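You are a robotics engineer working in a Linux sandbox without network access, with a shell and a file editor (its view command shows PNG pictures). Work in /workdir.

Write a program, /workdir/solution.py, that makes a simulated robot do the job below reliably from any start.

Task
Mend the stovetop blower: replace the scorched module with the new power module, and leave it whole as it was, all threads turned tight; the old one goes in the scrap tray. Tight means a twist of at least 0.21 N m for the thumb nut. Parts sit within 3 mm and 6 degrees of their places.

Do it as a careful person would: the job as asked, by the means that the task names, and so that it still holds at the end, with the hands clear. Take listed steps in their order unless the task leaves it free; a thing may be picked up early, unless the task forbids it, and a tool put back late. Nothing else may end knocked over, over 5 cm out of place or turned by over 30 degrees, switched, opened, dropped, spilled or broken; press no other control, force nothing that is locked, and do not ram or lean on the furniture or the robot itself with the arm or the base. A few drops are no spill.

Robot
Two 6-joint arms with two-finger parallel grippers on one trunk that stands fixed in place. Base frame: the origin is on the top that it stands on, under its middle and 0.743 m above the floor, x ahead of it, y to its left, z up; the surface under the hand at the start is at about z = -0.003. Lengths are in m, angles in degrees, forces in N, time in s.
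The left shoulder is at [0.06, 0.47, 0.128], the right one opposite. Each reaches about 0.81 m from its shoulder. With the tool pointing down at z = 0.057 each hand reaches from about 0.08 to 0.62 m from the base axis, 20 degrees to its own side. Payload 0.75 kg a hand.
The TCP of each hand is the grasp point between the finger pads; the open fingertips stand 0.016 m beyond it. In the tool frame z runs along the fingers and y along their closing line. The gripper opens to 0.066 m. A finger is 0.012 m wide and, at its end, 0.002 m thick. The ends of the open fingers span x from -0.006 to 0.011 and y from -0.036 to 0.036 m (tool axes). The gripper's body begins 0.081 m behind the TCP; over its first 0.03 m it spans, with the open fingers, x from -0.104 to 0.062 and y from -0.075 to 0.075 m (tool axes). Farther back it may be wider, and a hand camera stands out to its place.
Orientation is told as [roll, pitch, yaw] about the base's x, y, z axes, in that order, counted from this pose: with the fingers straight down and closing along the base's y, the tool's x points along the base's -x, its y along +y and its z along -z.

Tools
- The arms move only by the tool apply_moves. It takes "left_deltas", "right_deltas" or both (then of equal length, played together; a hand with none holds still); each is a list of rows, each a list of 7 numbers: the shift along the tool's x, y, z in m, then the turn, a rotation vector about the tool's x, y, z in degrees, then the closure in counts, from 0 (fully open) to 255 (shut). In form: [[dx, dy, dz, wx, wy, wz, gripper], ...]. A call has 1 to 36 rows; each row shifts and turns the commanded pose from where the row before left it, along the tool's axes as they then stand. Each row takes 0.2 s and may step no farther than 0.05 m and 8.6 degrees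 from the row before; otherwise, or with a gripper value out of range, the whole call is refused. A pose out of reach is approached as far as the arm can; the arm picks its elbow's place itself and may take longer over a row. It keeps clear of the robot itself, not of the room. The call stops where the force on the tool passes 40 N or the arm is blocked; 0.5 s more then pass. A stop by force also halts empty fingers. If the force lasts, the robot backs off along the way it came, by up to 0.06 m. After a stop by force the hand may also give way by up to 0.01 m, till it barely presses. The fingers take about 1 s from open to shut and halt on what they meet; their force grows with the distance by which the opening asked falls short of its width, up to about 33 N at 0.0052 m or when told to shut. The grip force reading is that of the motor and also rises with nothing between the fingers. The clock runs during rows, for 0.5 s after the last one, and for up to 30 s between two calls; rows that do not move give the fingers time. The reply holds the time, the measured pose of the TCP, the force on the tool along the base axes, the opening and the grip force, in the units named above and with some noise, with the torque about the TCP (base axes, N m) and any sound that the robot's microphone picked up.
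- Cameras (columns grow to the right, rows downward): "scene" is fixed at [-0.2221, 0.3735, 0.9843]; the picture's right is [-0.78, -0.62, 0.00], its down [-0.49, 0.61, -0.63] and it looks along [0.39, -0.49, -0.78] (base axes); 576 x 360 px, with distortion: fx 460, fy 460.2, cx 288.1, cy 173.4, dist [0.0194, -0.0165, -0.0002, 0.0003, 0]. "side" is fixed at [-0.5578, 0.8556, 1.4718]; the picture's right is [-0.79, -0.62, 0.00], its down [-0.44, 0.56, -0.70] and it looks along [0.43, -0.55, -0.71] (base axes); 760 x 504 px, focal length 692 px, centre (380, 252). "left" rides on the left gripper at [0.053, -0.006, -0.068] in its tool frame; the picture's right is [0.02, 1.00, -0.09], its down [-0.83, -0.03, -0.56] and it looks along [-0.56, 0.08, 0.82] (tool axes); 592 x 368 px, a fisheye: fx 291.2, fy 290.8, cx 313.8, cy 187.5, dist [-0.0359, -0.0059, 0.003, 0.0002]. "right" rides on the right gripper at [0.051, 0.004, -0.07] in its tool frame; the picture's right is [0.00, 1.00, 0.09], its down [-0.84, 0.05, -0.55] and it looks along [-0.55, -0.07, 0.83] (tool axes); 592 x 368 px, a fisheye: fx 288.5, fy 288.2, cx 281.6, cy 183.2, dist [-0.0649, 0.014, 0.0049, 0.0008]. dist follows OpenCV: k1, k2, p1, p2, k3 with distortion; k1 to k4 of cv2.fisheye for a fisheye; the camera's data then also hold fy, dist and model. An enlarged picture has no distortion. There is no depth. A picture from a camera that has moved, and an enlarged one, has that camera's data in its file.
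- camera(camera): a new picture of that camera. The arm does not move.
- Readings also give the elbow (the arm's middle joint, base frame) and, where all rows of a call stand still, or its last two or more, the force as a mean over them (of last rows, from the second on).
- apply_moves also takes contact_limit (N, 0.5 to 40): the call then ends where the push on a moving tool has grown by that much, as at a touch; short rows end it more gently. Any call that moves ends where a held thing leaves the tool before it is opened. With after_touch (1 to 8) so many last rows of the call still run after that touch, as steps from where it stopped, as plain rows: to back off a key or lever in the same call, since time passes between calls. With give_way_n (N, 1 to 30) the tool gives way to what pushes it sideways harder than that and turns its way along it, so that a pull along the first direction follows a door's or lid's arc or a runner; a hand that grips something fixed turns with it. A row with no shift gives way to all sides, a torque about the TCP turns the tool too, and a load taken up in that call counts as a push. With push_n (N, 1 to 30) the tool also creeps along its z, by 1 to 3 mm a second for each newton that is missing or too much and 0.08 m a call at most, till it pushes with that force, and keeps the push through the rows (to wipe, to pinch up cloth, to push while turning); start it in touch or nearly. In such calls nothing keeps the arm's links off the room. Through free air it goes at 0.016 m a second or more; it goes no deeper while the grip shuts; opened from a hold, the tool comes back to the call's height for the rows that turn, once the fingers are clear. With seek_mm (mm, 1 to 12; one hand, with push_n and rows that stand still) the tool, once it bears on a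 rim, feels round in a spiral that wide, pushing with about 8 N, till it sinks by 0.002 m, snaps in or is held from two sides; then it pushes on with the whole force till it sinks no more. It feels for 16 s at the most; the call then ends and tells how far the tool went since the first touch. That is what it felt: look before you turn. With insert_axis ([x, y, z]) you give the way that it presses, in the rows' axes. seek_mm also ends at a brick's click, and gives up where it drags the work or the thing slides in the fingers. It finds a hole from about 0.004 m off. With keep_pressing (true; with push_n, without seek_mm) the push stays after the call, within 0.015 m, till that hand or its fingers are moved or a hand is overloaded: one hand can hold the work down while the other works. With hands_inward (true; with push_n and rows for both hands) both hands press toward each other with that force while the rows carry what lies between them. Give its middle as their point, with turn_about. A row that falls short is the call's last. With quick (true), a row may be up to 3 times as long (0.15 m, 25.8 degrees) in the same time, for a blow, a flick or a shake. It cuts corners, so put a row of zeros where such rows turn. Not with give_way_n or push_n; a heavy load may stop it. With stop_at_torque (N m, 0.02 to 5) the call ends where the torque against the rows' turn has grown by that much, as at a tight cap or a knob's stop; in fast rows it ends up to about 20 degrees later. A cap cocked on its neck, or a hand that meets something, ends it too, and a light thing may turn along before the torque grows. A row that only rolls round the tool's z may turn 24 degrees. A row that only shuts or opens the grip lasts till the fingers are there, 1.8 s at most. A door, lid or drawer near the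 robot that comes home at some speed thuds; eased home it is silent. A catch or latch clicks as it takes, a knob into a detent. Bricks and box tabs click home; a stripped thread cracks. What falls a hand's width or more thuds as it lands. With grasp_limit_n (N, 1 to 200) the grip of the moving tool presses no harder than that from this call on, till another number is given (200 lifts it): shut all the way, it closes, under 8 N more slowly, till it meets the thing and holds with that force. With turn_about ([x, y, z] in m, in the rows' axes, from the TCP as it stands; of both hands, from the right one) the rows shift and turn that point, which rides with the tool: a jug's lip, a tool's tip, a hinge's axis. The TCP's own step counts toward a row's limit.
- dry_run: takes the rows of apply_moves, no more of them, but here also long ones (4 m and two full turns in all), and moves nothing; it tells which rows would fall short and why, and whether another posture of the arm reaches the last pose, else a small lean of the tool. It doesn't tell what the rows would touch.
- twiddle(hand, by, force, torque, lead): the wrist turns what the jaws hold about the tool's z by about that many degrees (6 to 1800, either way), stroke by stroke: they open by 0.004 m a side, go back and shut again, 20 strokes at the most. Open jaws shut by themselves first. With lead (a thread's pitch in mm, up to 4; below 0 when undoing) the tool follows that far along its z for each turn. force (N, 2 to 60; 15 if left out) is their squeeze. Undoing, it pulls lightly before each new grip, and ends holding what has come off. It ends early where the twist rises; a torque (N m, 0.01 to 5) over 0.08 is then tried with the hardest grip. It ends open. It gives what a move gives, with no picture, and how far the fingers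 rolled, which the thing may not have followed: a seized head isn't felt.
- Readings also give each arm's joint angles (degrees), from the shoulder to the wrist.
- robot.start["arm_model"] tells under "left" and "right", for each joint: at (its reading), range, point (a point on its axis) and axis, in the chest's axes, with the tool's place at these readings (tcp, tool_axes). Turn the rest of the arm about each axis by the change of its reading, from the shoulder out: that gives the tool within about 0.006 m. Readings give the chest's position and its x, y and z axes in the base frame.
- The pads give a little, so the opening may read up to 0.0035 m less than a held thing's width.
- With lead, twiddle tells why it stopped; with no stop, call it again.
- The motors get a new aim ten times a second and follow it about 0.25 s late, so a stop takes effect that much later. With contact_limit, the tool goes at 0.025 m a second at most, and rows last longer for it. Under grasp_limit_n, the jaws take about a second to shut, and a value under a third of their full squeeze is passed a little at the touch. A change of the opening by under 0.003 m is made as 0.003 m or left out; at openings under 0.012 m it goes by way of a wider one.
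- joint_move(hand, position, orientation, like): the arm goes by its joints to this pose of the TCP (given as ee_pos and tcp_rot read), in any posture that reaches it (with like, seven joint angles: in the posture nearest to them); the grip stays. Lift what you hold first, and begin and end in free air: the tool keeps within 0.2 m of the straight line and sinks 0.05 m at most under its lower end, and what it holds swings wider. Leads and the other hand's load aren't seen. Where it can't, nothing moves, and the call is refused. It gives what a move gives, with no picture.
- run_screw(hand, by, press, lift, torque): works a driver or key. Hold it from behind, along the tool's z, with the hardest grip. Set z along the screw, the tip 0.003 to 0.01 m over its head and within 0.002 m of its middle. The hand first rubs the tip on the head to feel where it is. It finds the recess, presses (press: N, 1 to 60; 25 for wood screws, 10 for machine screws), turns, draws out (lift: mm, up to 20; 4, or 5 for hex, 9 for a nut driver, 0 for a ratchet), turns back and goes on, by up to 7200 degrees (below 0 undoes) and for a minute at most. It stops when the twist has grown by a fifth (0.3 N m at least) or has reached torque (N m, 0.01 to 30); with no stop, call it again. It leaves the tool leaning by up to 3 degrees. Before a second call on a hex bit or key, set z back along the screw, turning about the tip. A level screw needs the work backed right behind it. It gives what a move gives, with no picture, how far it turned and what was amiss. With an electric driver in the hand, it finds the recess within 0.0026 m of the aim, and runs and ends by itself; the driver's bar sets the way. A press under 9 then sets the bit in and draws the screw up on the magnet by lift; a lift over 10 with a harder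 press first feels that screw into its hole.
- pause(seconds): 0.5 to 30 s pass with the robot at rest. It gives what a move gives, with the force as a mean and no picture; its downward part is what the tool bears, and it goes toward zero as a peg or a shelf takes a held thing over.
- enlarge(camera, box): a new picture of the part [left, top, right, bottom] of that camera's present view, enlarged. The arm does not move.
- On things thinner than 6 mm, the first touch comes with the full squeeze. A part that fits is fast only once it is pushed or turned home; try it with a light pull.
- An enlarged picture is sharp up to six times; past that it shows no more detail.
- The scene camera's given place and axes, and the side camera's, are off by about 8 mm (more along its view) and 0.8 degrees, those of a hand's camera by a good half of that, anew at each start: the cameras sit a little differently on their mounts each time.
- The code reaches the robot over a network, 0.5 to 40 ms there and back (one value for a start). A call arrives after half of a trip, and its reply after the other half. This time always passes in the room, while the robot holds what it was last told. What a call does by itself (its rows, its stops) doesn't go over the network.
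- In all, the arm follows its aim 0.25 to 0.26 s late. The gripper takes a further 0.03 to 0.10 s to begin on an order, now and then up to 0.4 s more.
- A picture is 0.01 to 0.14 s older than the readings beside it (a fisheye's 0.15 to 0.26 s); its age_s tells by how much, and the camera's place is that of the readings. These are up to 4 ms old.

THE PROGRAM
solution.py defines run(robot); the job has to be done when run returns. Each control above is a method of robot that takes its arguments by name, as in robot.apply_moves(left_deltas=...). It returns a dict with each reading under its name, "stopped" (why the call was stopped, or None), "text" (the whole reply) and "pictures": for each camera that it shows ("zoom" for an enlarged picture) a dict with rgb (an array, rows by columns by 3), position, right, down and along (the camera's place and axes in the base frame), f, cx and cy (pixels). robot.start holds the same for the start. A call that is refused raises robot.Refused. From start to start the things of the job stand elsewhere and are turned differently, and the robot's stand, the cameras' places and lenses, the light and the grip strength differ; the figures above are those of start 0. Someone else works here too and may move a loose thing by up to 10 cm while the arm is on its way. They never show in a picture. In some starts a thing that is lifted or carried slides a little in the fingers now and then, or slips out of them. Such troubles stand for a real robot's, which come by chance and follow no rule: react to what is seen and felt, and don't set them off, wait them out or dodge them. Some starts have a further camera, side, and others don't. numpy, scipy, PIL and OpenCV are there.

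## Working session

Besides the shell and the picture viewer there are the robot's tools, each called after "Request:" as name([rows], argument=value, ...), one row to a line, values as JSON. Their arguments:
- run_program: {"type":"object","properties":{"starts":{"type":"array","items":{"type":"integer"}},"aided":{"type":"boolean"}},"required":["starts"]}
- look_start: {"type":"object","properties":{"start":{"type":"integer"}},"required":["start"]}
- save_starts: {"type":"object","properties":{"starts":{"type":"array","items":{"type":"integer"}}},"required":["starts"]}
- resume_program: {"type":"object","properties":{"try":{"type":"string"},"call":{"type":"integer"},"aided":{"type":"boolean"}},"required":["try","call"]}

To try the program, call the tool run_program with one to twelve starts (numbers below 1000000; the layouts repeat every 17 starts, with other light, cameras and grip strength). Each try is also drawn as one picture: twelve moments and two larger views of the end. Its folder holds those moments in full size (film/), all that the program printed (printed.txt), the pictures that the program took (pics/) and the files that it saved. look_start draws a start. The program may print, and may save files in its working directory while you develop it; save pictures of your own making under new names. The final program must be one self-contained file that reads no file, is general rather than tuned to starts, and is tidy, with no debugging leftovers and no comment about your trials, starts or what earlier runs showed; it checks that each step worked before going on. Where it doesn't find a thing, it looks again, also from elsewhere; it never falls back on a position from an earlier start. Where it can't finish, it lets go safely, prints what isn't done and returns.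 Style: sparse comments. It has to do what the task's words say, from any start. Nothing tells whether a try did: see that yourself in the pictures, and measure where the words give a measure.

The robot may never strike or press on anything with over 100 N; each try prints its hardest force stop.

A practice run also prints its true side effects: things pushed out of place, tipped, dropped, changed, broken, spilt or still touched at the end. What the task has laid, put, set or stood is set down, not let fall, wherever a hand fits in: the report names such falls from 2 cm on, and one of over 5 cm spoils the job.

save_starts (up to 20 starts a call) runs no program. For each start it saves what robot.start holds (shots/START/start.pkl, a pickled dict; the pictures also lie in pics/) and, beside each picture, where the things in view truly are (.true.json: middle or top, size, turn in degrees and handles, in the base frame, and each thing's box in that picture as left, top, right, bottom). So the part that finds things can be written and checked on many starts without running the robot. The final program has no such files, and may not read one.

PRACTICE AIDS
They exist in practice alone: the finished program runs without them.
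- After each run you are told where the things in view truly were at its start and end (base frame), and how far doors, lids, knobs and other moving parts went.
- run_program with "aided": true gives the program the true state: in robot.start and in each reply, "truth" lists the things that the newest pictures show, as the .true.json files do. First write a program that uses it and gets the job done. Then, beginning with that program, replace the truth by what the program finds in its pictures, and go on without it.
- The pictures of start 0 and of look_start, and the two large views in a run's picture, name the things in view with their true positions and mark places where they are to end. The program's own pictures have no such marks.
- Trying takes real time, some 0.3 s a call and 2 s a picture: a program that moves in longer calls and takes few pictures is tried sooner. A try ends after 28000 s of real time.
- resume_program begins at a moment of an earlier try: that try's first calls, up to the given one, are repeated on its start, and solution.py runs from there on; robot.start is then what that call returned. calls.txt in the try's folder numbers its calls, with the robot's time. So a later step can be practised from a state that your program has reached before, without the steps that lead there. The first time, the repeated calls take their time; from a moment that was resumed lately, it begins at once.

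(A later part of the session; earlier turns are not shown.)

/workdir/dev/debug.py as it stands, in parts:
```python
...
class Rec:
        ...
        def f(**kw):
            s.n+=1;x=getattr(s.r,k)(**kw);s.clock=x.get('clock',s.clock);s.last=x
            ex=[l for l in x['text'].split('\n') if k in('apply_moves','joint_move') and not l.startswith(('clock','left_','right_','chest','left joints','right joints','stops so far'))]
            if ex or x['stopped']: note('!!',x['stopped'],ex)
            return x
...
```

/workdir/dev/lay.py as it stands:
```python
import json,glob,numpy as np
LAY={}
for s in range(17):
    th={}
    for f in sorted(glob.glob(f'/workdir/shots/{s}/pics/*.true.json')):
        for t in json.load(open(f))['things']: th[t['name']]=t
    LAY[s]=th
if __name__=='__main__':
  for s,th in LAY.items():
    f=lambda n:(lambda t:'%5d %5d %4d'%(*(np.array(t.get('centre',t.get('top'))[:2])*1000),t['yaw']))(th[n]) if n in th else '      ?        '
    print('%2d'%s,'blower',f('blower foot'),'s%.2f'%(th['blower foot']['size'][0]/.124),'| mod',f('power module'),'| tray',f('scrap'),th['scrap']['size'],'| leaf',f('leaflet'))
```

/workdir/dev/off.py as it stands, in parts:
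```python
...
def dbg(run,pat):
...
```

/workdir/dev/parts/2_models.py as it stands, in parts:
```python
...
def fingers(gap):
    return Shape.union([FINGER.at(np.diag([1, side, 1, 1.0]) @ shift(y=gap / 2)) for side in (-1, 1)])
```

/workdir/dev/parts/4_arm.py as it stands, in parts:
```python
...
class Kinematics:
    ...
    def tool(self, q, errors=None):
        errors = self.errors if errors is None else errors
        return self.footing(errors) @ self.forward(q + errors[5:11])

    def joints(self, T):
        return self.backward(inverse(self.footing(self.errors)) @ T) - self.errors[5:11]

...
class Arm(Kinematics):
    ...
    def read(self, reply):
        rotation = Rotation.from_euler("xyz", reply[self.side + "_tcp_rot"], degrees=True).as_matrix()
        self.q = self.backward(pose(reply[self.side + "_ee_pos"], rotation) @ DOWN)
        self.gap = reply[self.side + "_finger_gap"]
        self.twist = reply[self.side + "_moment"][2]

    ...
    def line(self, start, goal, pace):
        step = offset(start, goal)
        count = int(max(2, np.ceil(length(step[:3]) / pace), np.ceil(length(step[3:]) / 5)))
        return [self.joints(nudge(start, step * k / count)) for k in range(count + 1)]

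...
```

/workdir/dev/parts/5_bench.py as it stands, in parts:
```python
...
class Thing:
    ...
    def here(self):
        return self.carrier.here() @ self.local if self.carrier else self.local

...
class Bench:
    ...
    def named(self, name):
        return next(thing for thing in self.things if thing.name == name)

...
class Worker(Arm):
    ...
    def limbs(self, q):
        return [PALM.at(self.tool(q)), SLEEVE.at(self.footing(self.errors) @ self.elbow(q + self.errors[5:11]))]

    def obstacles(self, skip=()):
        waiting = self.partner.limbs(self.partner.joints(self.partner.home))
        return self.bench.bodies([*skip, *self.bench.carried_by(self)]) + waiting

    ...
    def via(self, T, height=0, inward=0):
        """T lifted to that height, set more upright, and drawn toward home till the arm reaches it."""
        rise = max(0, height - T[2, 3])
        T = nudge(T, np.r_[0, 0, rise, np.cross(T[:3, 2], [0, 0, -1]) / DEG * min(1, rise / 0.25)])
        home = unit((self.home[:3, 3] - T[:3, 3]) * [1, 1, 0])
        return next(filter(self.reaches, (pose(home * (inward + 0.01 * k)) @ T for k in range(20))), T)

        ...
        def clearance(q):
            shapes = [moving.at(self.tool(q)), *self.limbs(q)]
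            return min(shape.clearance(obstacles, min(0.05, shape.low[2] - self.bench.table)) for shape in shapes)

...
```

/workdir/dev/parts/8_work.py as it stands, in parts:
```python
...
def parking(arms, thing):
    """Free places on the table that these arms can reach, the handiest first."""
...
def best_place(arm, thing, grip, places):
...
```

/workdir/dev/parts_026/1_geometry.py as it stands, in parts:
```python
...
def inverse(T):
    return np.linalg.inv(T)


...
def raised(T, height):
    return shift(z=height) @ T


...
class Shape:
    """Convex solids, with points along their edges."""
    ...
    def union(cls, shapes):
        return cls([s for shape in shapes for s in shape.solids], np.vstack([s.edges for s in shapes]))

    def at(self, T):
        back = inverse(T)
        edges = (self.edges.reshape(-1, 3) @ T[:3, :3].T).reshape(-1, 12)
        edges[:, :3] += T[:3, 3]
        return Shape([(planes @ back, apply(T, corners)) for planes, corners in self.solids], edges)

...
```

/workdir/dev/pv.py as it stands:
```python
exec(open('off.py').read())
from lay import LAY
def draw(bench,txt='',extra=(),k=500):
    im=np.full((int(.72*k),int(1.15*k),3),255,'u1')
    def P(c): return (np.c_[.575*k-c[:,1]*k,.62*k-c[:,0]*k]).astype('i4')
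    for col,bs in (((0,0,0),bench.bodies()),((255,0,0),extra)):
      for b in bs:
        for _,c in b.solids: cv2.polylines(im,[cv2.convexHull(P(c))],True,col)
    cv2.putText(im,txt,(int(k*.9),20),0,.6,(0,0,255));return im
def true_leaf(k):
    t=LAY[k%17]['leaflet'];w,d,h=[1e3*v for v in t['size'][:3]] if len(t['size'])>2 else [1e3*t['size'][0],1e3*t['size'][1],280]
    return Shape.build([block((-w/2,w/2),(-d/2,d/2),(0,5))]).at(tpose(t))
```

View /workdir/pics/m.png

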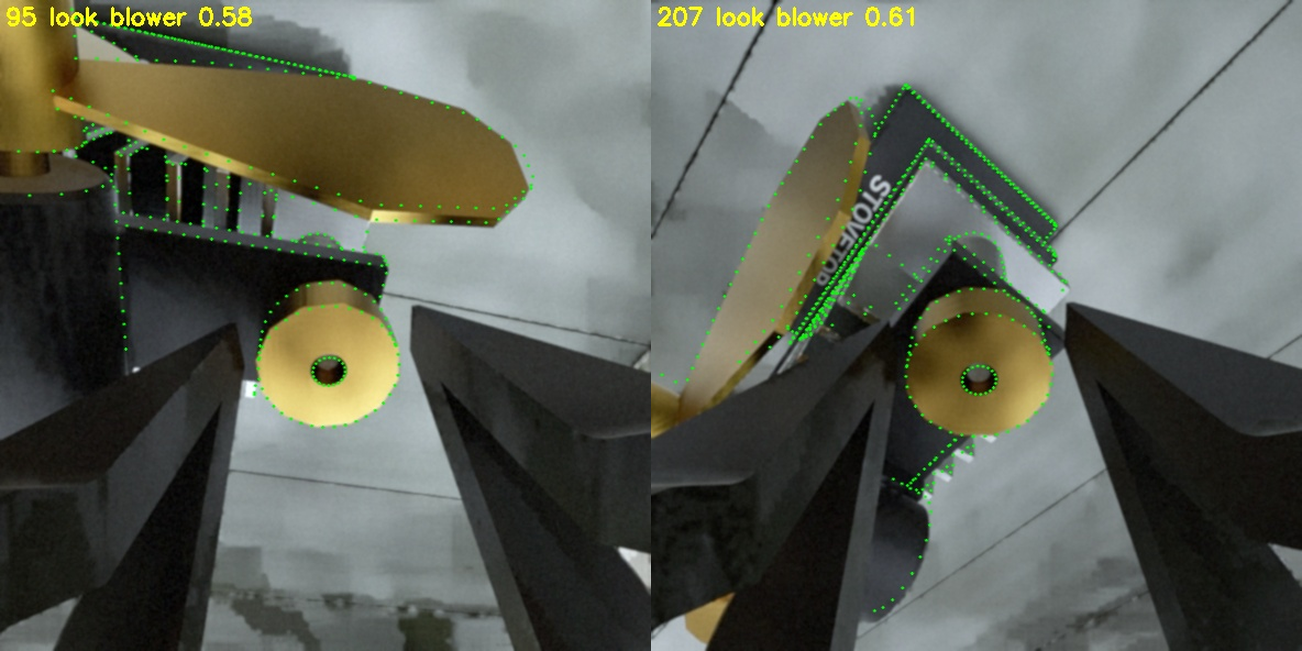

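```bash
cd /workdir && ./tx '028*start9' | tail -1 | cut -c1-300; ./lg '028*start9' 700 812 | grep -E 'look|off c|stroke|!!' | sed 's/look blower//' | cut -c1-70 | head -40 | paste - - ; cd dev; python3 - <<'E'
from lay import LAY
import numpy as np,glob,json
R=[]
for k,z0 in ((4,149.16),(8,140.72),(9,153.42),(12,140.56),(16,140.85)):
    L=LAY[k];f=L['blower foot'];s=f['size'][2]/.1565
    est=[l for l in open(f'/workdir/runs/028_start{k}/log.txt') if 'tuned' in l][0].replace(']','').split()
    print(k,f['size'],f['foot_top_z'],L['thumb nut']['size'],round(s,3),round((z0-f['foot_top_z'][0]*1e3)/s,1),est[-3],est[-1],round((z0-float(est[-3]))/float(est[-1])*100,1))
E
```

```text
601 down first: 8.2 8.2 7.8 7.6 7.0 6.6 6.9 3.9 3.9 3.4 3.5 3.8 {687 stopped in row 3 (right hand):} {712 the hand doesn't fit where it } {746 the hand doesn't fit where it } 8.9 9.3 9.0 8.9 8.7 8.9 9.1 5.1 4.4 3.6 3.1 2.5 
714 stroke room 50 -100.00 [79.2 33.7 52.9 .1 95.2 95.4]	716  .29 [7.3 -13.0 -.8 .1 .1 -8.8]
724 stroke room 50 -100.00 [81.3 10.2 89.6 -.3 82.5 -63.7]	726  .39 [1.8 -1.7 3.6 -.3 -.7 -.1]
748 stroke room 50 -100.00 [81.3 10.2 89.6 -.3 82.5 -63.7]	750  .41 [1.8 -1.5 2.7 -.3 -.8 .1]
757 off centre [-.8 -.2 -1.2] 34.90	760  .54 [-1.5 1.3 -.2 .3 .5 .1]
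760 off centre [.2 .3 -1.0] 34.50	763  .55 [-1.6 .8 -.5 .3 .5 -.1]
763 off centre [1.0 0 -.6] 35.40	766  .56 [-.3 -.3 -.9 0 0 .1]
766 off centre [.1 .2 .5] 34.50	769  .51 [-.5 -.4 -.4 .1 0 0]
769 off centre [1.2 -.5 1.1] 35.40	772  .51 [-.2 .1 -.9 0 0 0]
772 off centre [.4 .6 2.0] 34.30	781  .49 [-.4 -1.0 -.9 0 0 .5]
781 off centre [.9 1.1 1.6] 34.50	793  .48 [.3 -.9 4.2 .2 -.2 1.0]
793 off centre [-.1 2.4 -2.9] 34.50	800  .56 [-.8 -1.0 0 -.1 .1 .5]
800 off centre [.4 1.4 .1] 34.70	803  .56 [-.3 -.4 -.2 0 .1 -.1]
803 off centre [.7 1.2 .2] 34.50	806  .55 [-.5 .8 0 0 0 -.4]
806 off centre [1.7 -.5 .1] 34.50	809  .54 [-.4 0 -.2 0 0 .1]
809 off centre [1.6 -.3 .2] 35.40	811 !! stopped in row 2 (right hand): the held thing left the tool; th
4 [0.129, 0.087, 0.163] [-0.008, 0.154] [0.027, 0.027, 0.016] 1.042 150.9 -5.6 104.50 148.1
8 [0.123, 0.083, 0.155] [-0.01, 0.146] [0.026, 0.026, 0.015] 0.99 152.2 -6.0 99.70 147.2
9 [0.129, 0.087, 0.162] [-0.004, 0.158] [0.027, 0.027, 0.016] 1.035 152.1 -4.6 103.80 152.2
12 [0.116, 0.079, 0.147] [-0.001, 0.146] [0.024, 0.024, 0.014] 0.939 150.7 -4.0 94.02 153.8
16 [0.116, 0.079, 0.147] [-0.001, 0.146] [0.024, 0.024, 0.014] 0.939 151.0 -4.2 93.66 154.9
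```

```bash
cd /workdir && ./lg '028*start9' 660 712 | grep -E 'look|off c|stroke|!!|confirm' | sed 's/look blower//' | cut -c1-70 | paste - - ; ./sh_ 4 0.5 '028_start9:06[789]*look,069*confirm,070*look' 
```

```text
665  .52 [-.2 .5 2.2 .1 .2 -.2]	665 off centre [-.5 -.7 -.1] 34.30
668  .58 [.1 -.7 -.8 0 .1 -.1]	668 off centre [-1.1 -1.1 .9] 34.50
671  .56 [.6 .6 .1 0 0 .5]	671 off centre [.2 .2 1.3] 34.70
674  .53 [.4 -1.8 -.9 0 0 .3]	674 off centre [-1.8 1.2 .7] 34.50
684  .54 [0 -.4 -.9 0 0 .4]	684 off centre [.1 .1 -.4] 34.70
686 !! stopped in row 3 (right hand): the held thing left the tool; th	688 !! None ['heard: pop, thud']
690 stroke room 50 -100.00 [79.2 33.7 52.9 .1 95.2 95.4]	692  .28 [11.2 -14.4 -.1 -.1 0 -4.7]
697 confirm blower .19 [34.3 125.7 -6.8]	699 confirm blower .18 [31.4 141.9 -4.9]
701 confirm blower .19 [31.7 137.8 -5.8]	
6
```

View /workdir/pics/m.png

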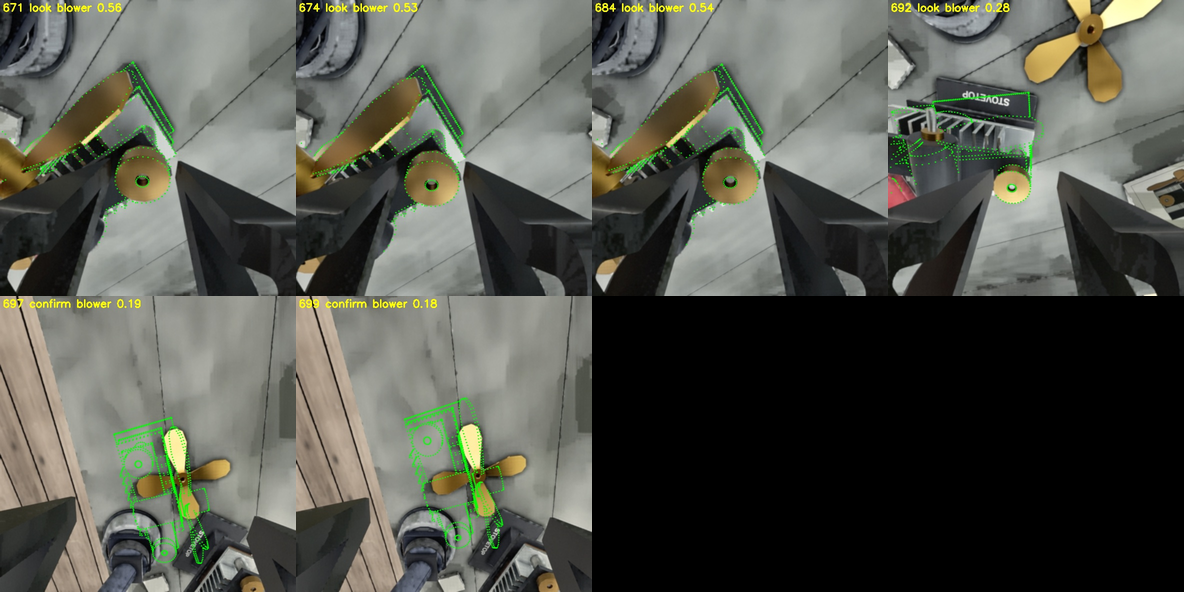

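```bash
cd /workdir && ./tx '028*start12' | sed -n 3,4p | cut -c1-500; ./tw '028*start12' 1 | grep -o -E '^[0-9]+ [a-z_]+ [a-z]+|<[^>]*> \([^)]*\)' | paste -s | cut -c1-600;  ./tw '027*start100' 1 | grep -o -E '^[0-9]+ [a-z_]+ [a-z]+|<[^>]*>[ 0-9-]* \([^)]*\)' | paste -s | cut -c1-1200; ./lg '028*start12' 74 130 | grep -E ' T | S ' | cut -d' ' -f3- | paste - - - 
```

```text
73 probe first: 0.5 [-6 F0/10 0>12 -21/41 B3]0.9 [-0 F4/4 12>52 -7/21]1.0 [+6 F0/9 52>20 8/12]1.0 [+6 F0/8 20>0 34/44]1.0 
134 probe second: 0.9 [-6 F0/7 -123>-41 -5/9]1.7 [-0 F0/0 -41>39 -7/10]1.7 [+6 F1/9 39>-40 10/13]2.2 [+6 F-0/10 -40>-114 5/7]2.4 [+6 F0/10 -114>164 8/14]2.2 [+6 F0/8 163>83 6/12]1.8 [+6 F0/11 83>15 7/21]1.6 [+6 F0/7 15>-1 39/46]1.3 
73 probe first	<0.5> (3,0,4°)	134 probe second	251 take_off first	337 take_off second	<0.9> (6,-5,-9°)	414 put_on first	447 put_on second	476 down first	561 down second	585 some first
74 take_off first	<4.5> (0,-2,2°)	187 take_off second	454 put_on second	481 tighten second	<1.3> 16 15 12 16 18 20 (3,4,-5°)	<1.2> 16 18 10 18 42 43 (10,5,-13°)	596 put_on first	650 tighten first	<2.2> (-3,-1,-3°)	<0.8> 13 13 27 34 31 (-2,2,-3°)	<0.6> 29 14 15 13 16 14 14 14 14 23 (-7,5,-9°)	<0.8> 36 31 30 31 29 15 (-8,7,-16°)	<1.4> 16 17 32 37 36 (-2,1,-5°)	<0.9> 35 37 32 29 18 (-6,8,-13°)	<1.2> 16 16 15 27 (-2,7,-8°)	<1.0> 35 35 37 35 35 35 36 33 21 (-1,6,-7°)	<1.4> 17 16 27 (1,3,-4°)	<1.1> 38 37 33 18 (2,10,-13°)	<1.3> 18 18 28 (2,4,-6°)	<1.3> 38 34 33 29 29 29 23 (4,11,-11°)	<1.4> 31 37 37 34 19 (8,9,-17°)	<1.6> (1,2,2°)	<2.1> (3,1,-5°)	<1.4> 17 0 35 (1,0,-3°)	<1.3> 36 37 32 38 25 (10,6,-15°)	<1.8> (2,0,-4°)	<1.6> (11,0,-18°)	<1.8> (9,-2,0°)	<1.7> (13,-3,-16°)	<1.8> (13,-11,-21°)	<1.3> 16 17 31 (1,-3,-5°)	<1.0> 35 37 33 36 34 35 32 29 (5,-10,-17°)	<1.6> (1,-10,-12°)	<1.4>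 27 17 18 18 30 35 35 16 (-1,-4,-6°)
-1 6 .39 .10 [-.6 -4.8 9.9] -136.00 -136.00 141.00	13 -.73 -.16 23.10 -136.00 -136.00 141.00	6 -.54 -.07 22.60 -136.00 -136.00 141.00
-1 -.71 -.07 21.80 -136.00 -136.00 141.00	-8 -1.98 -.38 21.60 -133.00 -135.00 141.00	-15 -1.61 -.36 21.60 -126.00 -134.00 141.00
-20 -1.23 -.25 21.60 -121.00 -133.00 141.00	-1 0 .39 3.90 [1.0 5.8 3.9] -120.00 -132.00 141.00	13 -1.02 -.19 22.60 -114.00 -132.00 141.00
6 -.52 -.09 22.60 -107.00 -132.00 141.00	-1 -.22 -.07 22.60 -99.00 -132.00 141.00	-8 -.21 -.07 22.60 -92.00 -132.00 141.00
-15 -.14 -.11 22.60 -85.00 -132.00 141.00	-20 -.38 -.06 22.60 -80.00 -132.00 141.00	1 6 .39 .50 [-.8 -6.2 9.4] -80.00 -132.00 141.00
-6 .38 .08 22.60 -93.00 -132.00 141.00	8 .05 .01 22.10 -105.00 -132.00 141.00	20 .37 .15 21.60 -112.00 -132.00 141.00
1 6 .39 .30 [-1.3 -9.1 8.2] -113.00 -133.00 141.00	-6 1.15 .30 21.80 -126.00 -133.00 141.00	1 1.45 .35 21.80 -133.00 -133.00 141.00
8 1.82 .47 22.60 -134.00 -134.00 141.00		
```

```bash
cd /workdir && grep -h -E '^[0-9]+ (entry|mounted|touch|misfit (power|copper|heat|motor)|===== put_on)' runs/027*/log.txt | awk '/=====/{on=1; printf "\n%s ", $4; next} on&&/entry/{printf "E%s,%s %s%s ", $3,$4,$5,$6} on&&/touch/{printf "t%.0f/%.0f ",$3,$4} on&&/mounted/{printf "M%s %s %s %s %s %s ",$5,$6,$7,$8,$9,$10} /misfit/{printf "F%s %s %s %s %s %s",$6,$7,$8,$9,$10,$11; on=0}' | sed 's/-0\.0\b/0/g; s/\b0\.0\b/0/g; s/\b0\././g' | sort -s -k1,1 | cut -c1-150; cd dev; python3 - <<'E'
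exec(open('pv.py').read())
n,J,x=list(dbg('027*start95','*_look'))[-1];b=J.bench;a=b.main;t=b.named('heat sink');print(n,a.q.round())
r,T=best_place(a,t,inverse(t.local),parking([a],t));G=raised(T,.04)@inverse(t.local);print(r,T[:3,3],a.joints(G).round())
ob=a.obstacles();mv=Shape.union([fingers(a.gap),t.shape.at(t.local)])
def cl(q): return [round(1e3*s.clearance(ob,.05)) for s in [mv.at(a.tool(q)),*a.limbs(q)]]
for S in (a.here(),G): print([cl(q) for q in a.line(S,a.via(S,.3),.04)])
E
```

```text
copper E0,0 [5.65.6] t3/0 t0/-0 M[-.9 -.6 -.2 -.2 -.1 -.2] F[.5 -.5 2.4 -.1 -1.0 0]
copper E0,0 [5.74.0] t5/4 t3/1 t0/1 M[-.1 1.0 1.0 -.3 .2 .1] F[.4 -.1 .4 .1 -.3 .3]
copper E0,0 [1.40.7] E0,0 [1.81.1] E1,0 [.90.2] E-1,0 [1.20.9] E0,1 [1.30.5] E0,-1 [6.25.5] t3/-1 t0/-1 M[-.1 .1 -.9 .4 0 -.3] F[0 .1 .4 0 .5 0]
copper E0,0 [5.15.5] t2/0 M[-.2 .2 -.1 -.2 0 .1] F[.5 0 1.4 .1 -1.0 .4]
copper E0,0 [5.75.0] t7/-2 t0/-3 M[.5 -.2 -2.6 -.8 .1 -.1] F[1.1 .5 2.4 -.2 -.8 .1]
copper E0,0 [5.35.8] t4/-0 t0/-1 M[.2 1.0 -.6 .3 0 0] F[-1.2 0 2.1 .1 .6 .4]
copper E0,0 [6.99.0] t3/1 t0/1 t3/0 t0/0 t3/0 t0/0 t3/0 t0/-0 t4/-1 t0/-1 t4/-1 t1/-2 
copper E0,0 [3.22.8] t0/6 t6/0 t0/-0 M[-1.0 -.9 0 -.1 .4 0] F[-.9 -.5 1.7 -.1 .5 .1]
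copper E0,0 [3.74.6] t5/-0 t0/-0 M[.1 .1 -.2 .5 0 0] F[-.1 -.1 .9 .1 .9 0]
copper E0,0 [5.54.9] t4/0 t1/-0 M[.2 -.3 -.1 -.5 .4 -.1] F[.6 .3 1.6 0 -.8 .1]
copper E0,0 [5.55.7] t5/-1 t0/-2 M[-.2 -1.2 -1.5 -.8 .2 .1] F[.1 .1 .6 .3 -.7 -.1]
first E0,0 [1.61.6] E0,0 [2.32.3] t4/-1 t0/-1 M[-1.0 .2 5.6 -.5 -.4 0] t4/-0 t0/-0 t4/-0 t0/-1 t4/0 t0/-0 t4/1 t1/-0 t5/-0 t0/-0 t3/-0 t1/-2 
first E0,0 [6.46.4] t1/-2 M[.6 1.3 5.0 -1.3 -4.3 -.2] t2/2 t5/-3 t0/-3 t3/1 t1/0 t4/-0 t0/-1 t1/1 t3/0 t0/-0 t3/-0 t0/-0 t2/0 t3/-3 t0/-3 
first E0,0 [3.73.7] t5/-2 t-0/-2 M[-.9 -.4 4.5 1.2 -.3 -.5] t2/1 t0/0 t3/1 t0/1 t2/0 t1/2 t0/2 t4/-1 t0/-1 t0/6 t0/6 
first E0,0 [5.25.2] t0/2 t4/-1 t0/-1 M[.3 .2 5.1 -.8 -.5 -.2] t6/-1 t2/-2 t5/-1 t3/-4 t3/-1 t0/-1 t4/-1 t0/-1 t4/-0 t0/-0 t3/1 t2/-1 t3/-0 t1/-2 
first E0,0 [4.24.2] t2/-0 t0/-0 M[-.1 1.4 6.1 1.2 .6 .1] t4/-1 t-0/-1 t5/-1 t0/-1 t4/-0 t0/-1 t4/-1 t0/-1 t4/-1 t1/-2 t4/0 t1/-1 
first E0,0 [2.12.1] E0,0 [5.45.4] t0/1 M[-.6 .8 7.1 -.4 -.3 0] t3/-1 t2/-4 t3/-0 t1/-2 t1/1 t3/1 t0/1 t4/1 t0/1 t4/1 t0/0 t2/1 t5/-1 t1/-2 t3/1 t2/-1 
first E0,0 [4.74.7] t3/-2 t0/-2 M[-.3 .8 4.2 -1.5 .5 -.2] t4/-0 t4/-4 t4/0 t-0/0 t3/0 t0/0 t4/0 t0/0 t3/-0 t0/-1 t5/-2 t2/-4 
first E0,0 [5.35.3] t2/-1 M[-.4 -.6 5.5 -.6 .3 -.2] 
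heat E0,0 [4.44.6] t1/2 t0/2 M[.1 .4 1.6 -.1 -.1 .2] F[.1 0 .3 0 -.4 -.1]
heat E0,0 [4.83.7] t1/1 M[.1 -1.0 1.2 -.1 -.1 0] F[-.1 -.1 0 -.2 .2 .1]
heat E0,0 [1.50.8] E0,0 [6.87.3] t5/-1 t0/-1 M[-.1 -.6 -1.1 .4 -.1 0] F[.1 .1 -.1 .2 -.1 .1]
heat E0,0 [6.36.5] t4/0 t0/-0 M[1.0 0 -.1 -.2 -.1 -.2] F[0 .2 0 .4 -.1 0]
heat E0,0 [4.33.5] t7/-3 t2/-4 M[-1.2 -.3 -4.6 -.8 .3 0] F[-.1 .3 .1 .3 .1 -.1]
heat E0,0 [3.33.9] t4/1 t0/1 M[-.2 -.3 .8 .3 .1 .1] F[0 0 0 -.1 -.1 0]
heat E0,0 [3.93.4] t6/-2 t-0/-2 M[0 .7 -1.5 .2 .2 .3] F[-.1 .1 0 .4 .1 .1]
heat E0,0 [2.82.5] t4/0 t3/-3 t3/-6 M[0 .4 -5.5 1.2 .5 -.2] F[0 -.1 -.1 -.4 .1 -.1]
heat E0,0 [6.54.1] E0,0 [4.04.4] t2/2 t1/2 t0/1 M[-.1 .1 1.6 -.1 .1 0] F[.2 -.2 0 -.3 -.4 0]
heat E0,0 [1.61.5] E0,0 [5.44.6] t6/-1 t0/-1 M[-.3 .9 -.9 -.7 0 -.1] F[.1 0 0 -.1 -.2 0]
motor E0,0 [2.73.0] t2/1 t0/1 M[-.2 -.9 1.3 -.6 .1 .1] F[-.4 .1 .2 .1 .3 0]
motor E0,0 [5.64.0] t0/9 t0/8 M[.5 .2 8.5 .9 -.3 .1] F[0 .4 .4 -.5 .1 .4]
motor E0,0 [-1.1-1.2] E0,0 [4.44.2] t3/1 t0/1 M[.8 .1 1.0 .2 .1 .1] F[.3 0 .2 -.2 .5 0]
motor t4/-1 t0/-1 t3/2 t0/2 t1/1 t3/-0 t0/-0 t3/-0 t1/-1 t4/-1 t-0/-1 t5/-1 t4/-5 
motor E0,0 [4.84.5] t7/3 t2/1 t0/0 M[-.3 1.7 .4 -.1 .1 0] F[-.5 .5 1.4 .2 .5 0]
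motor E0,0 [4.95.5] t2/1 M[.5 -.2 1.0 .2 .1 0] F[0 .2 .4 0 .2 -.1]
motor E0,0 [5.55.2] t1/4 t2/2 t-0/2 t0/2 M[.7 .7 1.8 .3 0 .1] F[-.5 .2 .3 .1 .5 -.1]
motor E0,0 [-.4-.8] E0,0 [-.5-.8] E1,0 [-.5-.8] E-1,0 [5.05.6] t3/0 t0/0 M[-.1 -.6 .3 .2 .2 0] F[.3 0 .1 -.4 .3 -.1]
motor E0,0 [5.34.9] t2/1 t1/1 M[.9 .1 1.1 -.4 .1 0] F[-.2 .4 .9 .8 0 0]
motor E0,0 [3.43.9] t4/1 t0/0 M[-.9 .4 .3 -.5 .1 .1] F[.3 -.4 -.7 -.3 .2 -.1]
power t0/4 t2/1 t0/1 M[-.1 -.8 1.3 -.2 0 .1] F[.1 -.1 .6 -.2 .7 -.3]
power t2/1 t0/1 M[-.2 -.1 1.2 .1 -.2 -.2] F[.1 0 .2 .6 .1 -.4]
power t3/1 t0/0 M[.1 .3 .2 -.1 .2 .1] F[.1 .1 .2 .3 -.9 .2]
power t5/0 t0/0 M[-.3 -.9 .4 -.2 -.1 -.2] F[0 -.1 .8 0 .4 0]
power t3/-0 t0/-0 M[.7 -.1 -.1 .1 0 -.2] F[-.2 .1 -.2 -.1 .7 .2]
power t4/-0 t0/-0 M[.2 .6 -.4 -.3 .2 -.1] F[-.2 .2 .8 .3 -1.0 -.1]
power t1/2 t1/1 M[-.4 .2 1.3 0 -.2 -.3] F[-.1 -.1 .1 -.3 .7 -.1]
power t4/-0 t-0/-0 M[.2 .4 -.2 -.1 0 .1] F[.1 0 .3 -.2 -.5 0]
power t4/-0 t0/-1 M[-.5 .6 -.9 .3 .2 -.1] F[-.5 -.3 -.5 -.4 .9 -.3]
power t2/3 t0/2 M[-.4 .3 2.6 .5 -.2 -.1] F[.1 -.3 .5 0 1.2 -.1]
power t4/0 t0/-0 M[-.1 -.7 0 .1 -.2 -.4] F[.1 .2 0 .2 -.4 -.1]
second E0,0 [4.24.2] t2/0 M[-.9 -.6 6.8 -.3 .4 -.1] 
second E0,0 [3.93.9] t2/0 t0/0 M[-.7 .2 6.6 -.3 .2 -.3] 
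second E0,0 [3.93.9] t3/1 t0/0 M[.4 -.2 6.8 .6 -.4 -.5] 
second E0,0 [3.23.2] t3/2 t0/2 t0/2 M[-.1 .4 8.2 0 2.3 -.2] 
second E0,0 [.30.3] E0,0 [.60.6] E1,0 [.40.4] E-1,0 [6.36.3] t1/1 M[0 1.2 7.2 .8 -1.2 .1] t4/-1 t0/-1 t4/0 t1/-0 t3/-0 t0/-0 t2/0 t1/-1 t3/-0 t0/-1 t5
second E0,0 [7.07.0] t0/-0 M[-1.5 -1.1 7.1 -.9 .3 .2] 
second E0,0 [.40.4] E0,0 [5.25.2] t1/1 M[-.1 .1 7.1 1.2 0 -.2] 
second E0,0 [4.64.6] t2/-1 t2/-3 M[-.1 -.3 3.2 -2.0 .2 .1] 
second E0,0 [5.25.2] t2/-0 M[.2 -.4 6.0 -1.0 -.2 -.3] 
95:0225_look [-78.   6.  89.   1.  87. -44.]
0.015 [ 0.          0.16       -0.00448541] [-101.   -0.  121.    1.   60.  172.]
[[17, 50, 50], [50, 50, 50], [50, 50, 50], [50, 50, 50]]
[[40, 21, 50], [46, 46, 50], [50, 50, 50], [50, 50, 50], [50, 50, 50], [50, 50, 50], [50, 50, 50]]
```

```bash
cd /workdir && wc -l dev/parts/*.py && cat build.sh
```

```text
  160 dev/parts/1_geometry.py
   64 dev/parts/2_models.py
  182 dev/parts/3_vision.py
  230 dev/parts/4_arm.py
  147 dev/parts/5_bench.py
  101 dev/parts/6_survey.py
  140 dev/parts/7_look.py
  427 dev/parts/8_work.py
  103 dev/parts/9_job.py
 1554 total
#!/bin/bash
# ./build.sh  -> practice build with harness ; ./build.sh final -> clean
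cd /workdir; python3 - "$1" <<'P'
import glob,sys,re
s='\n\n\n'.join(open(f).read().strip('\n') for f in sorted(glob.glob('dev/parts/*.py')))+'\n'
if sys.argv[1]=='final': s=re.sub(r'(?m)^\s*note\(.*\n','',s)
else: s+=open('dev/debug.py').read()+(open('dev/'+sys.argv[1]+'.py').read() if sys.argv[1] else '')
compile(s,'solution.py','exec');open('solution.py','w').write(s);print(len(s.split('\n')),'lines')
P
```

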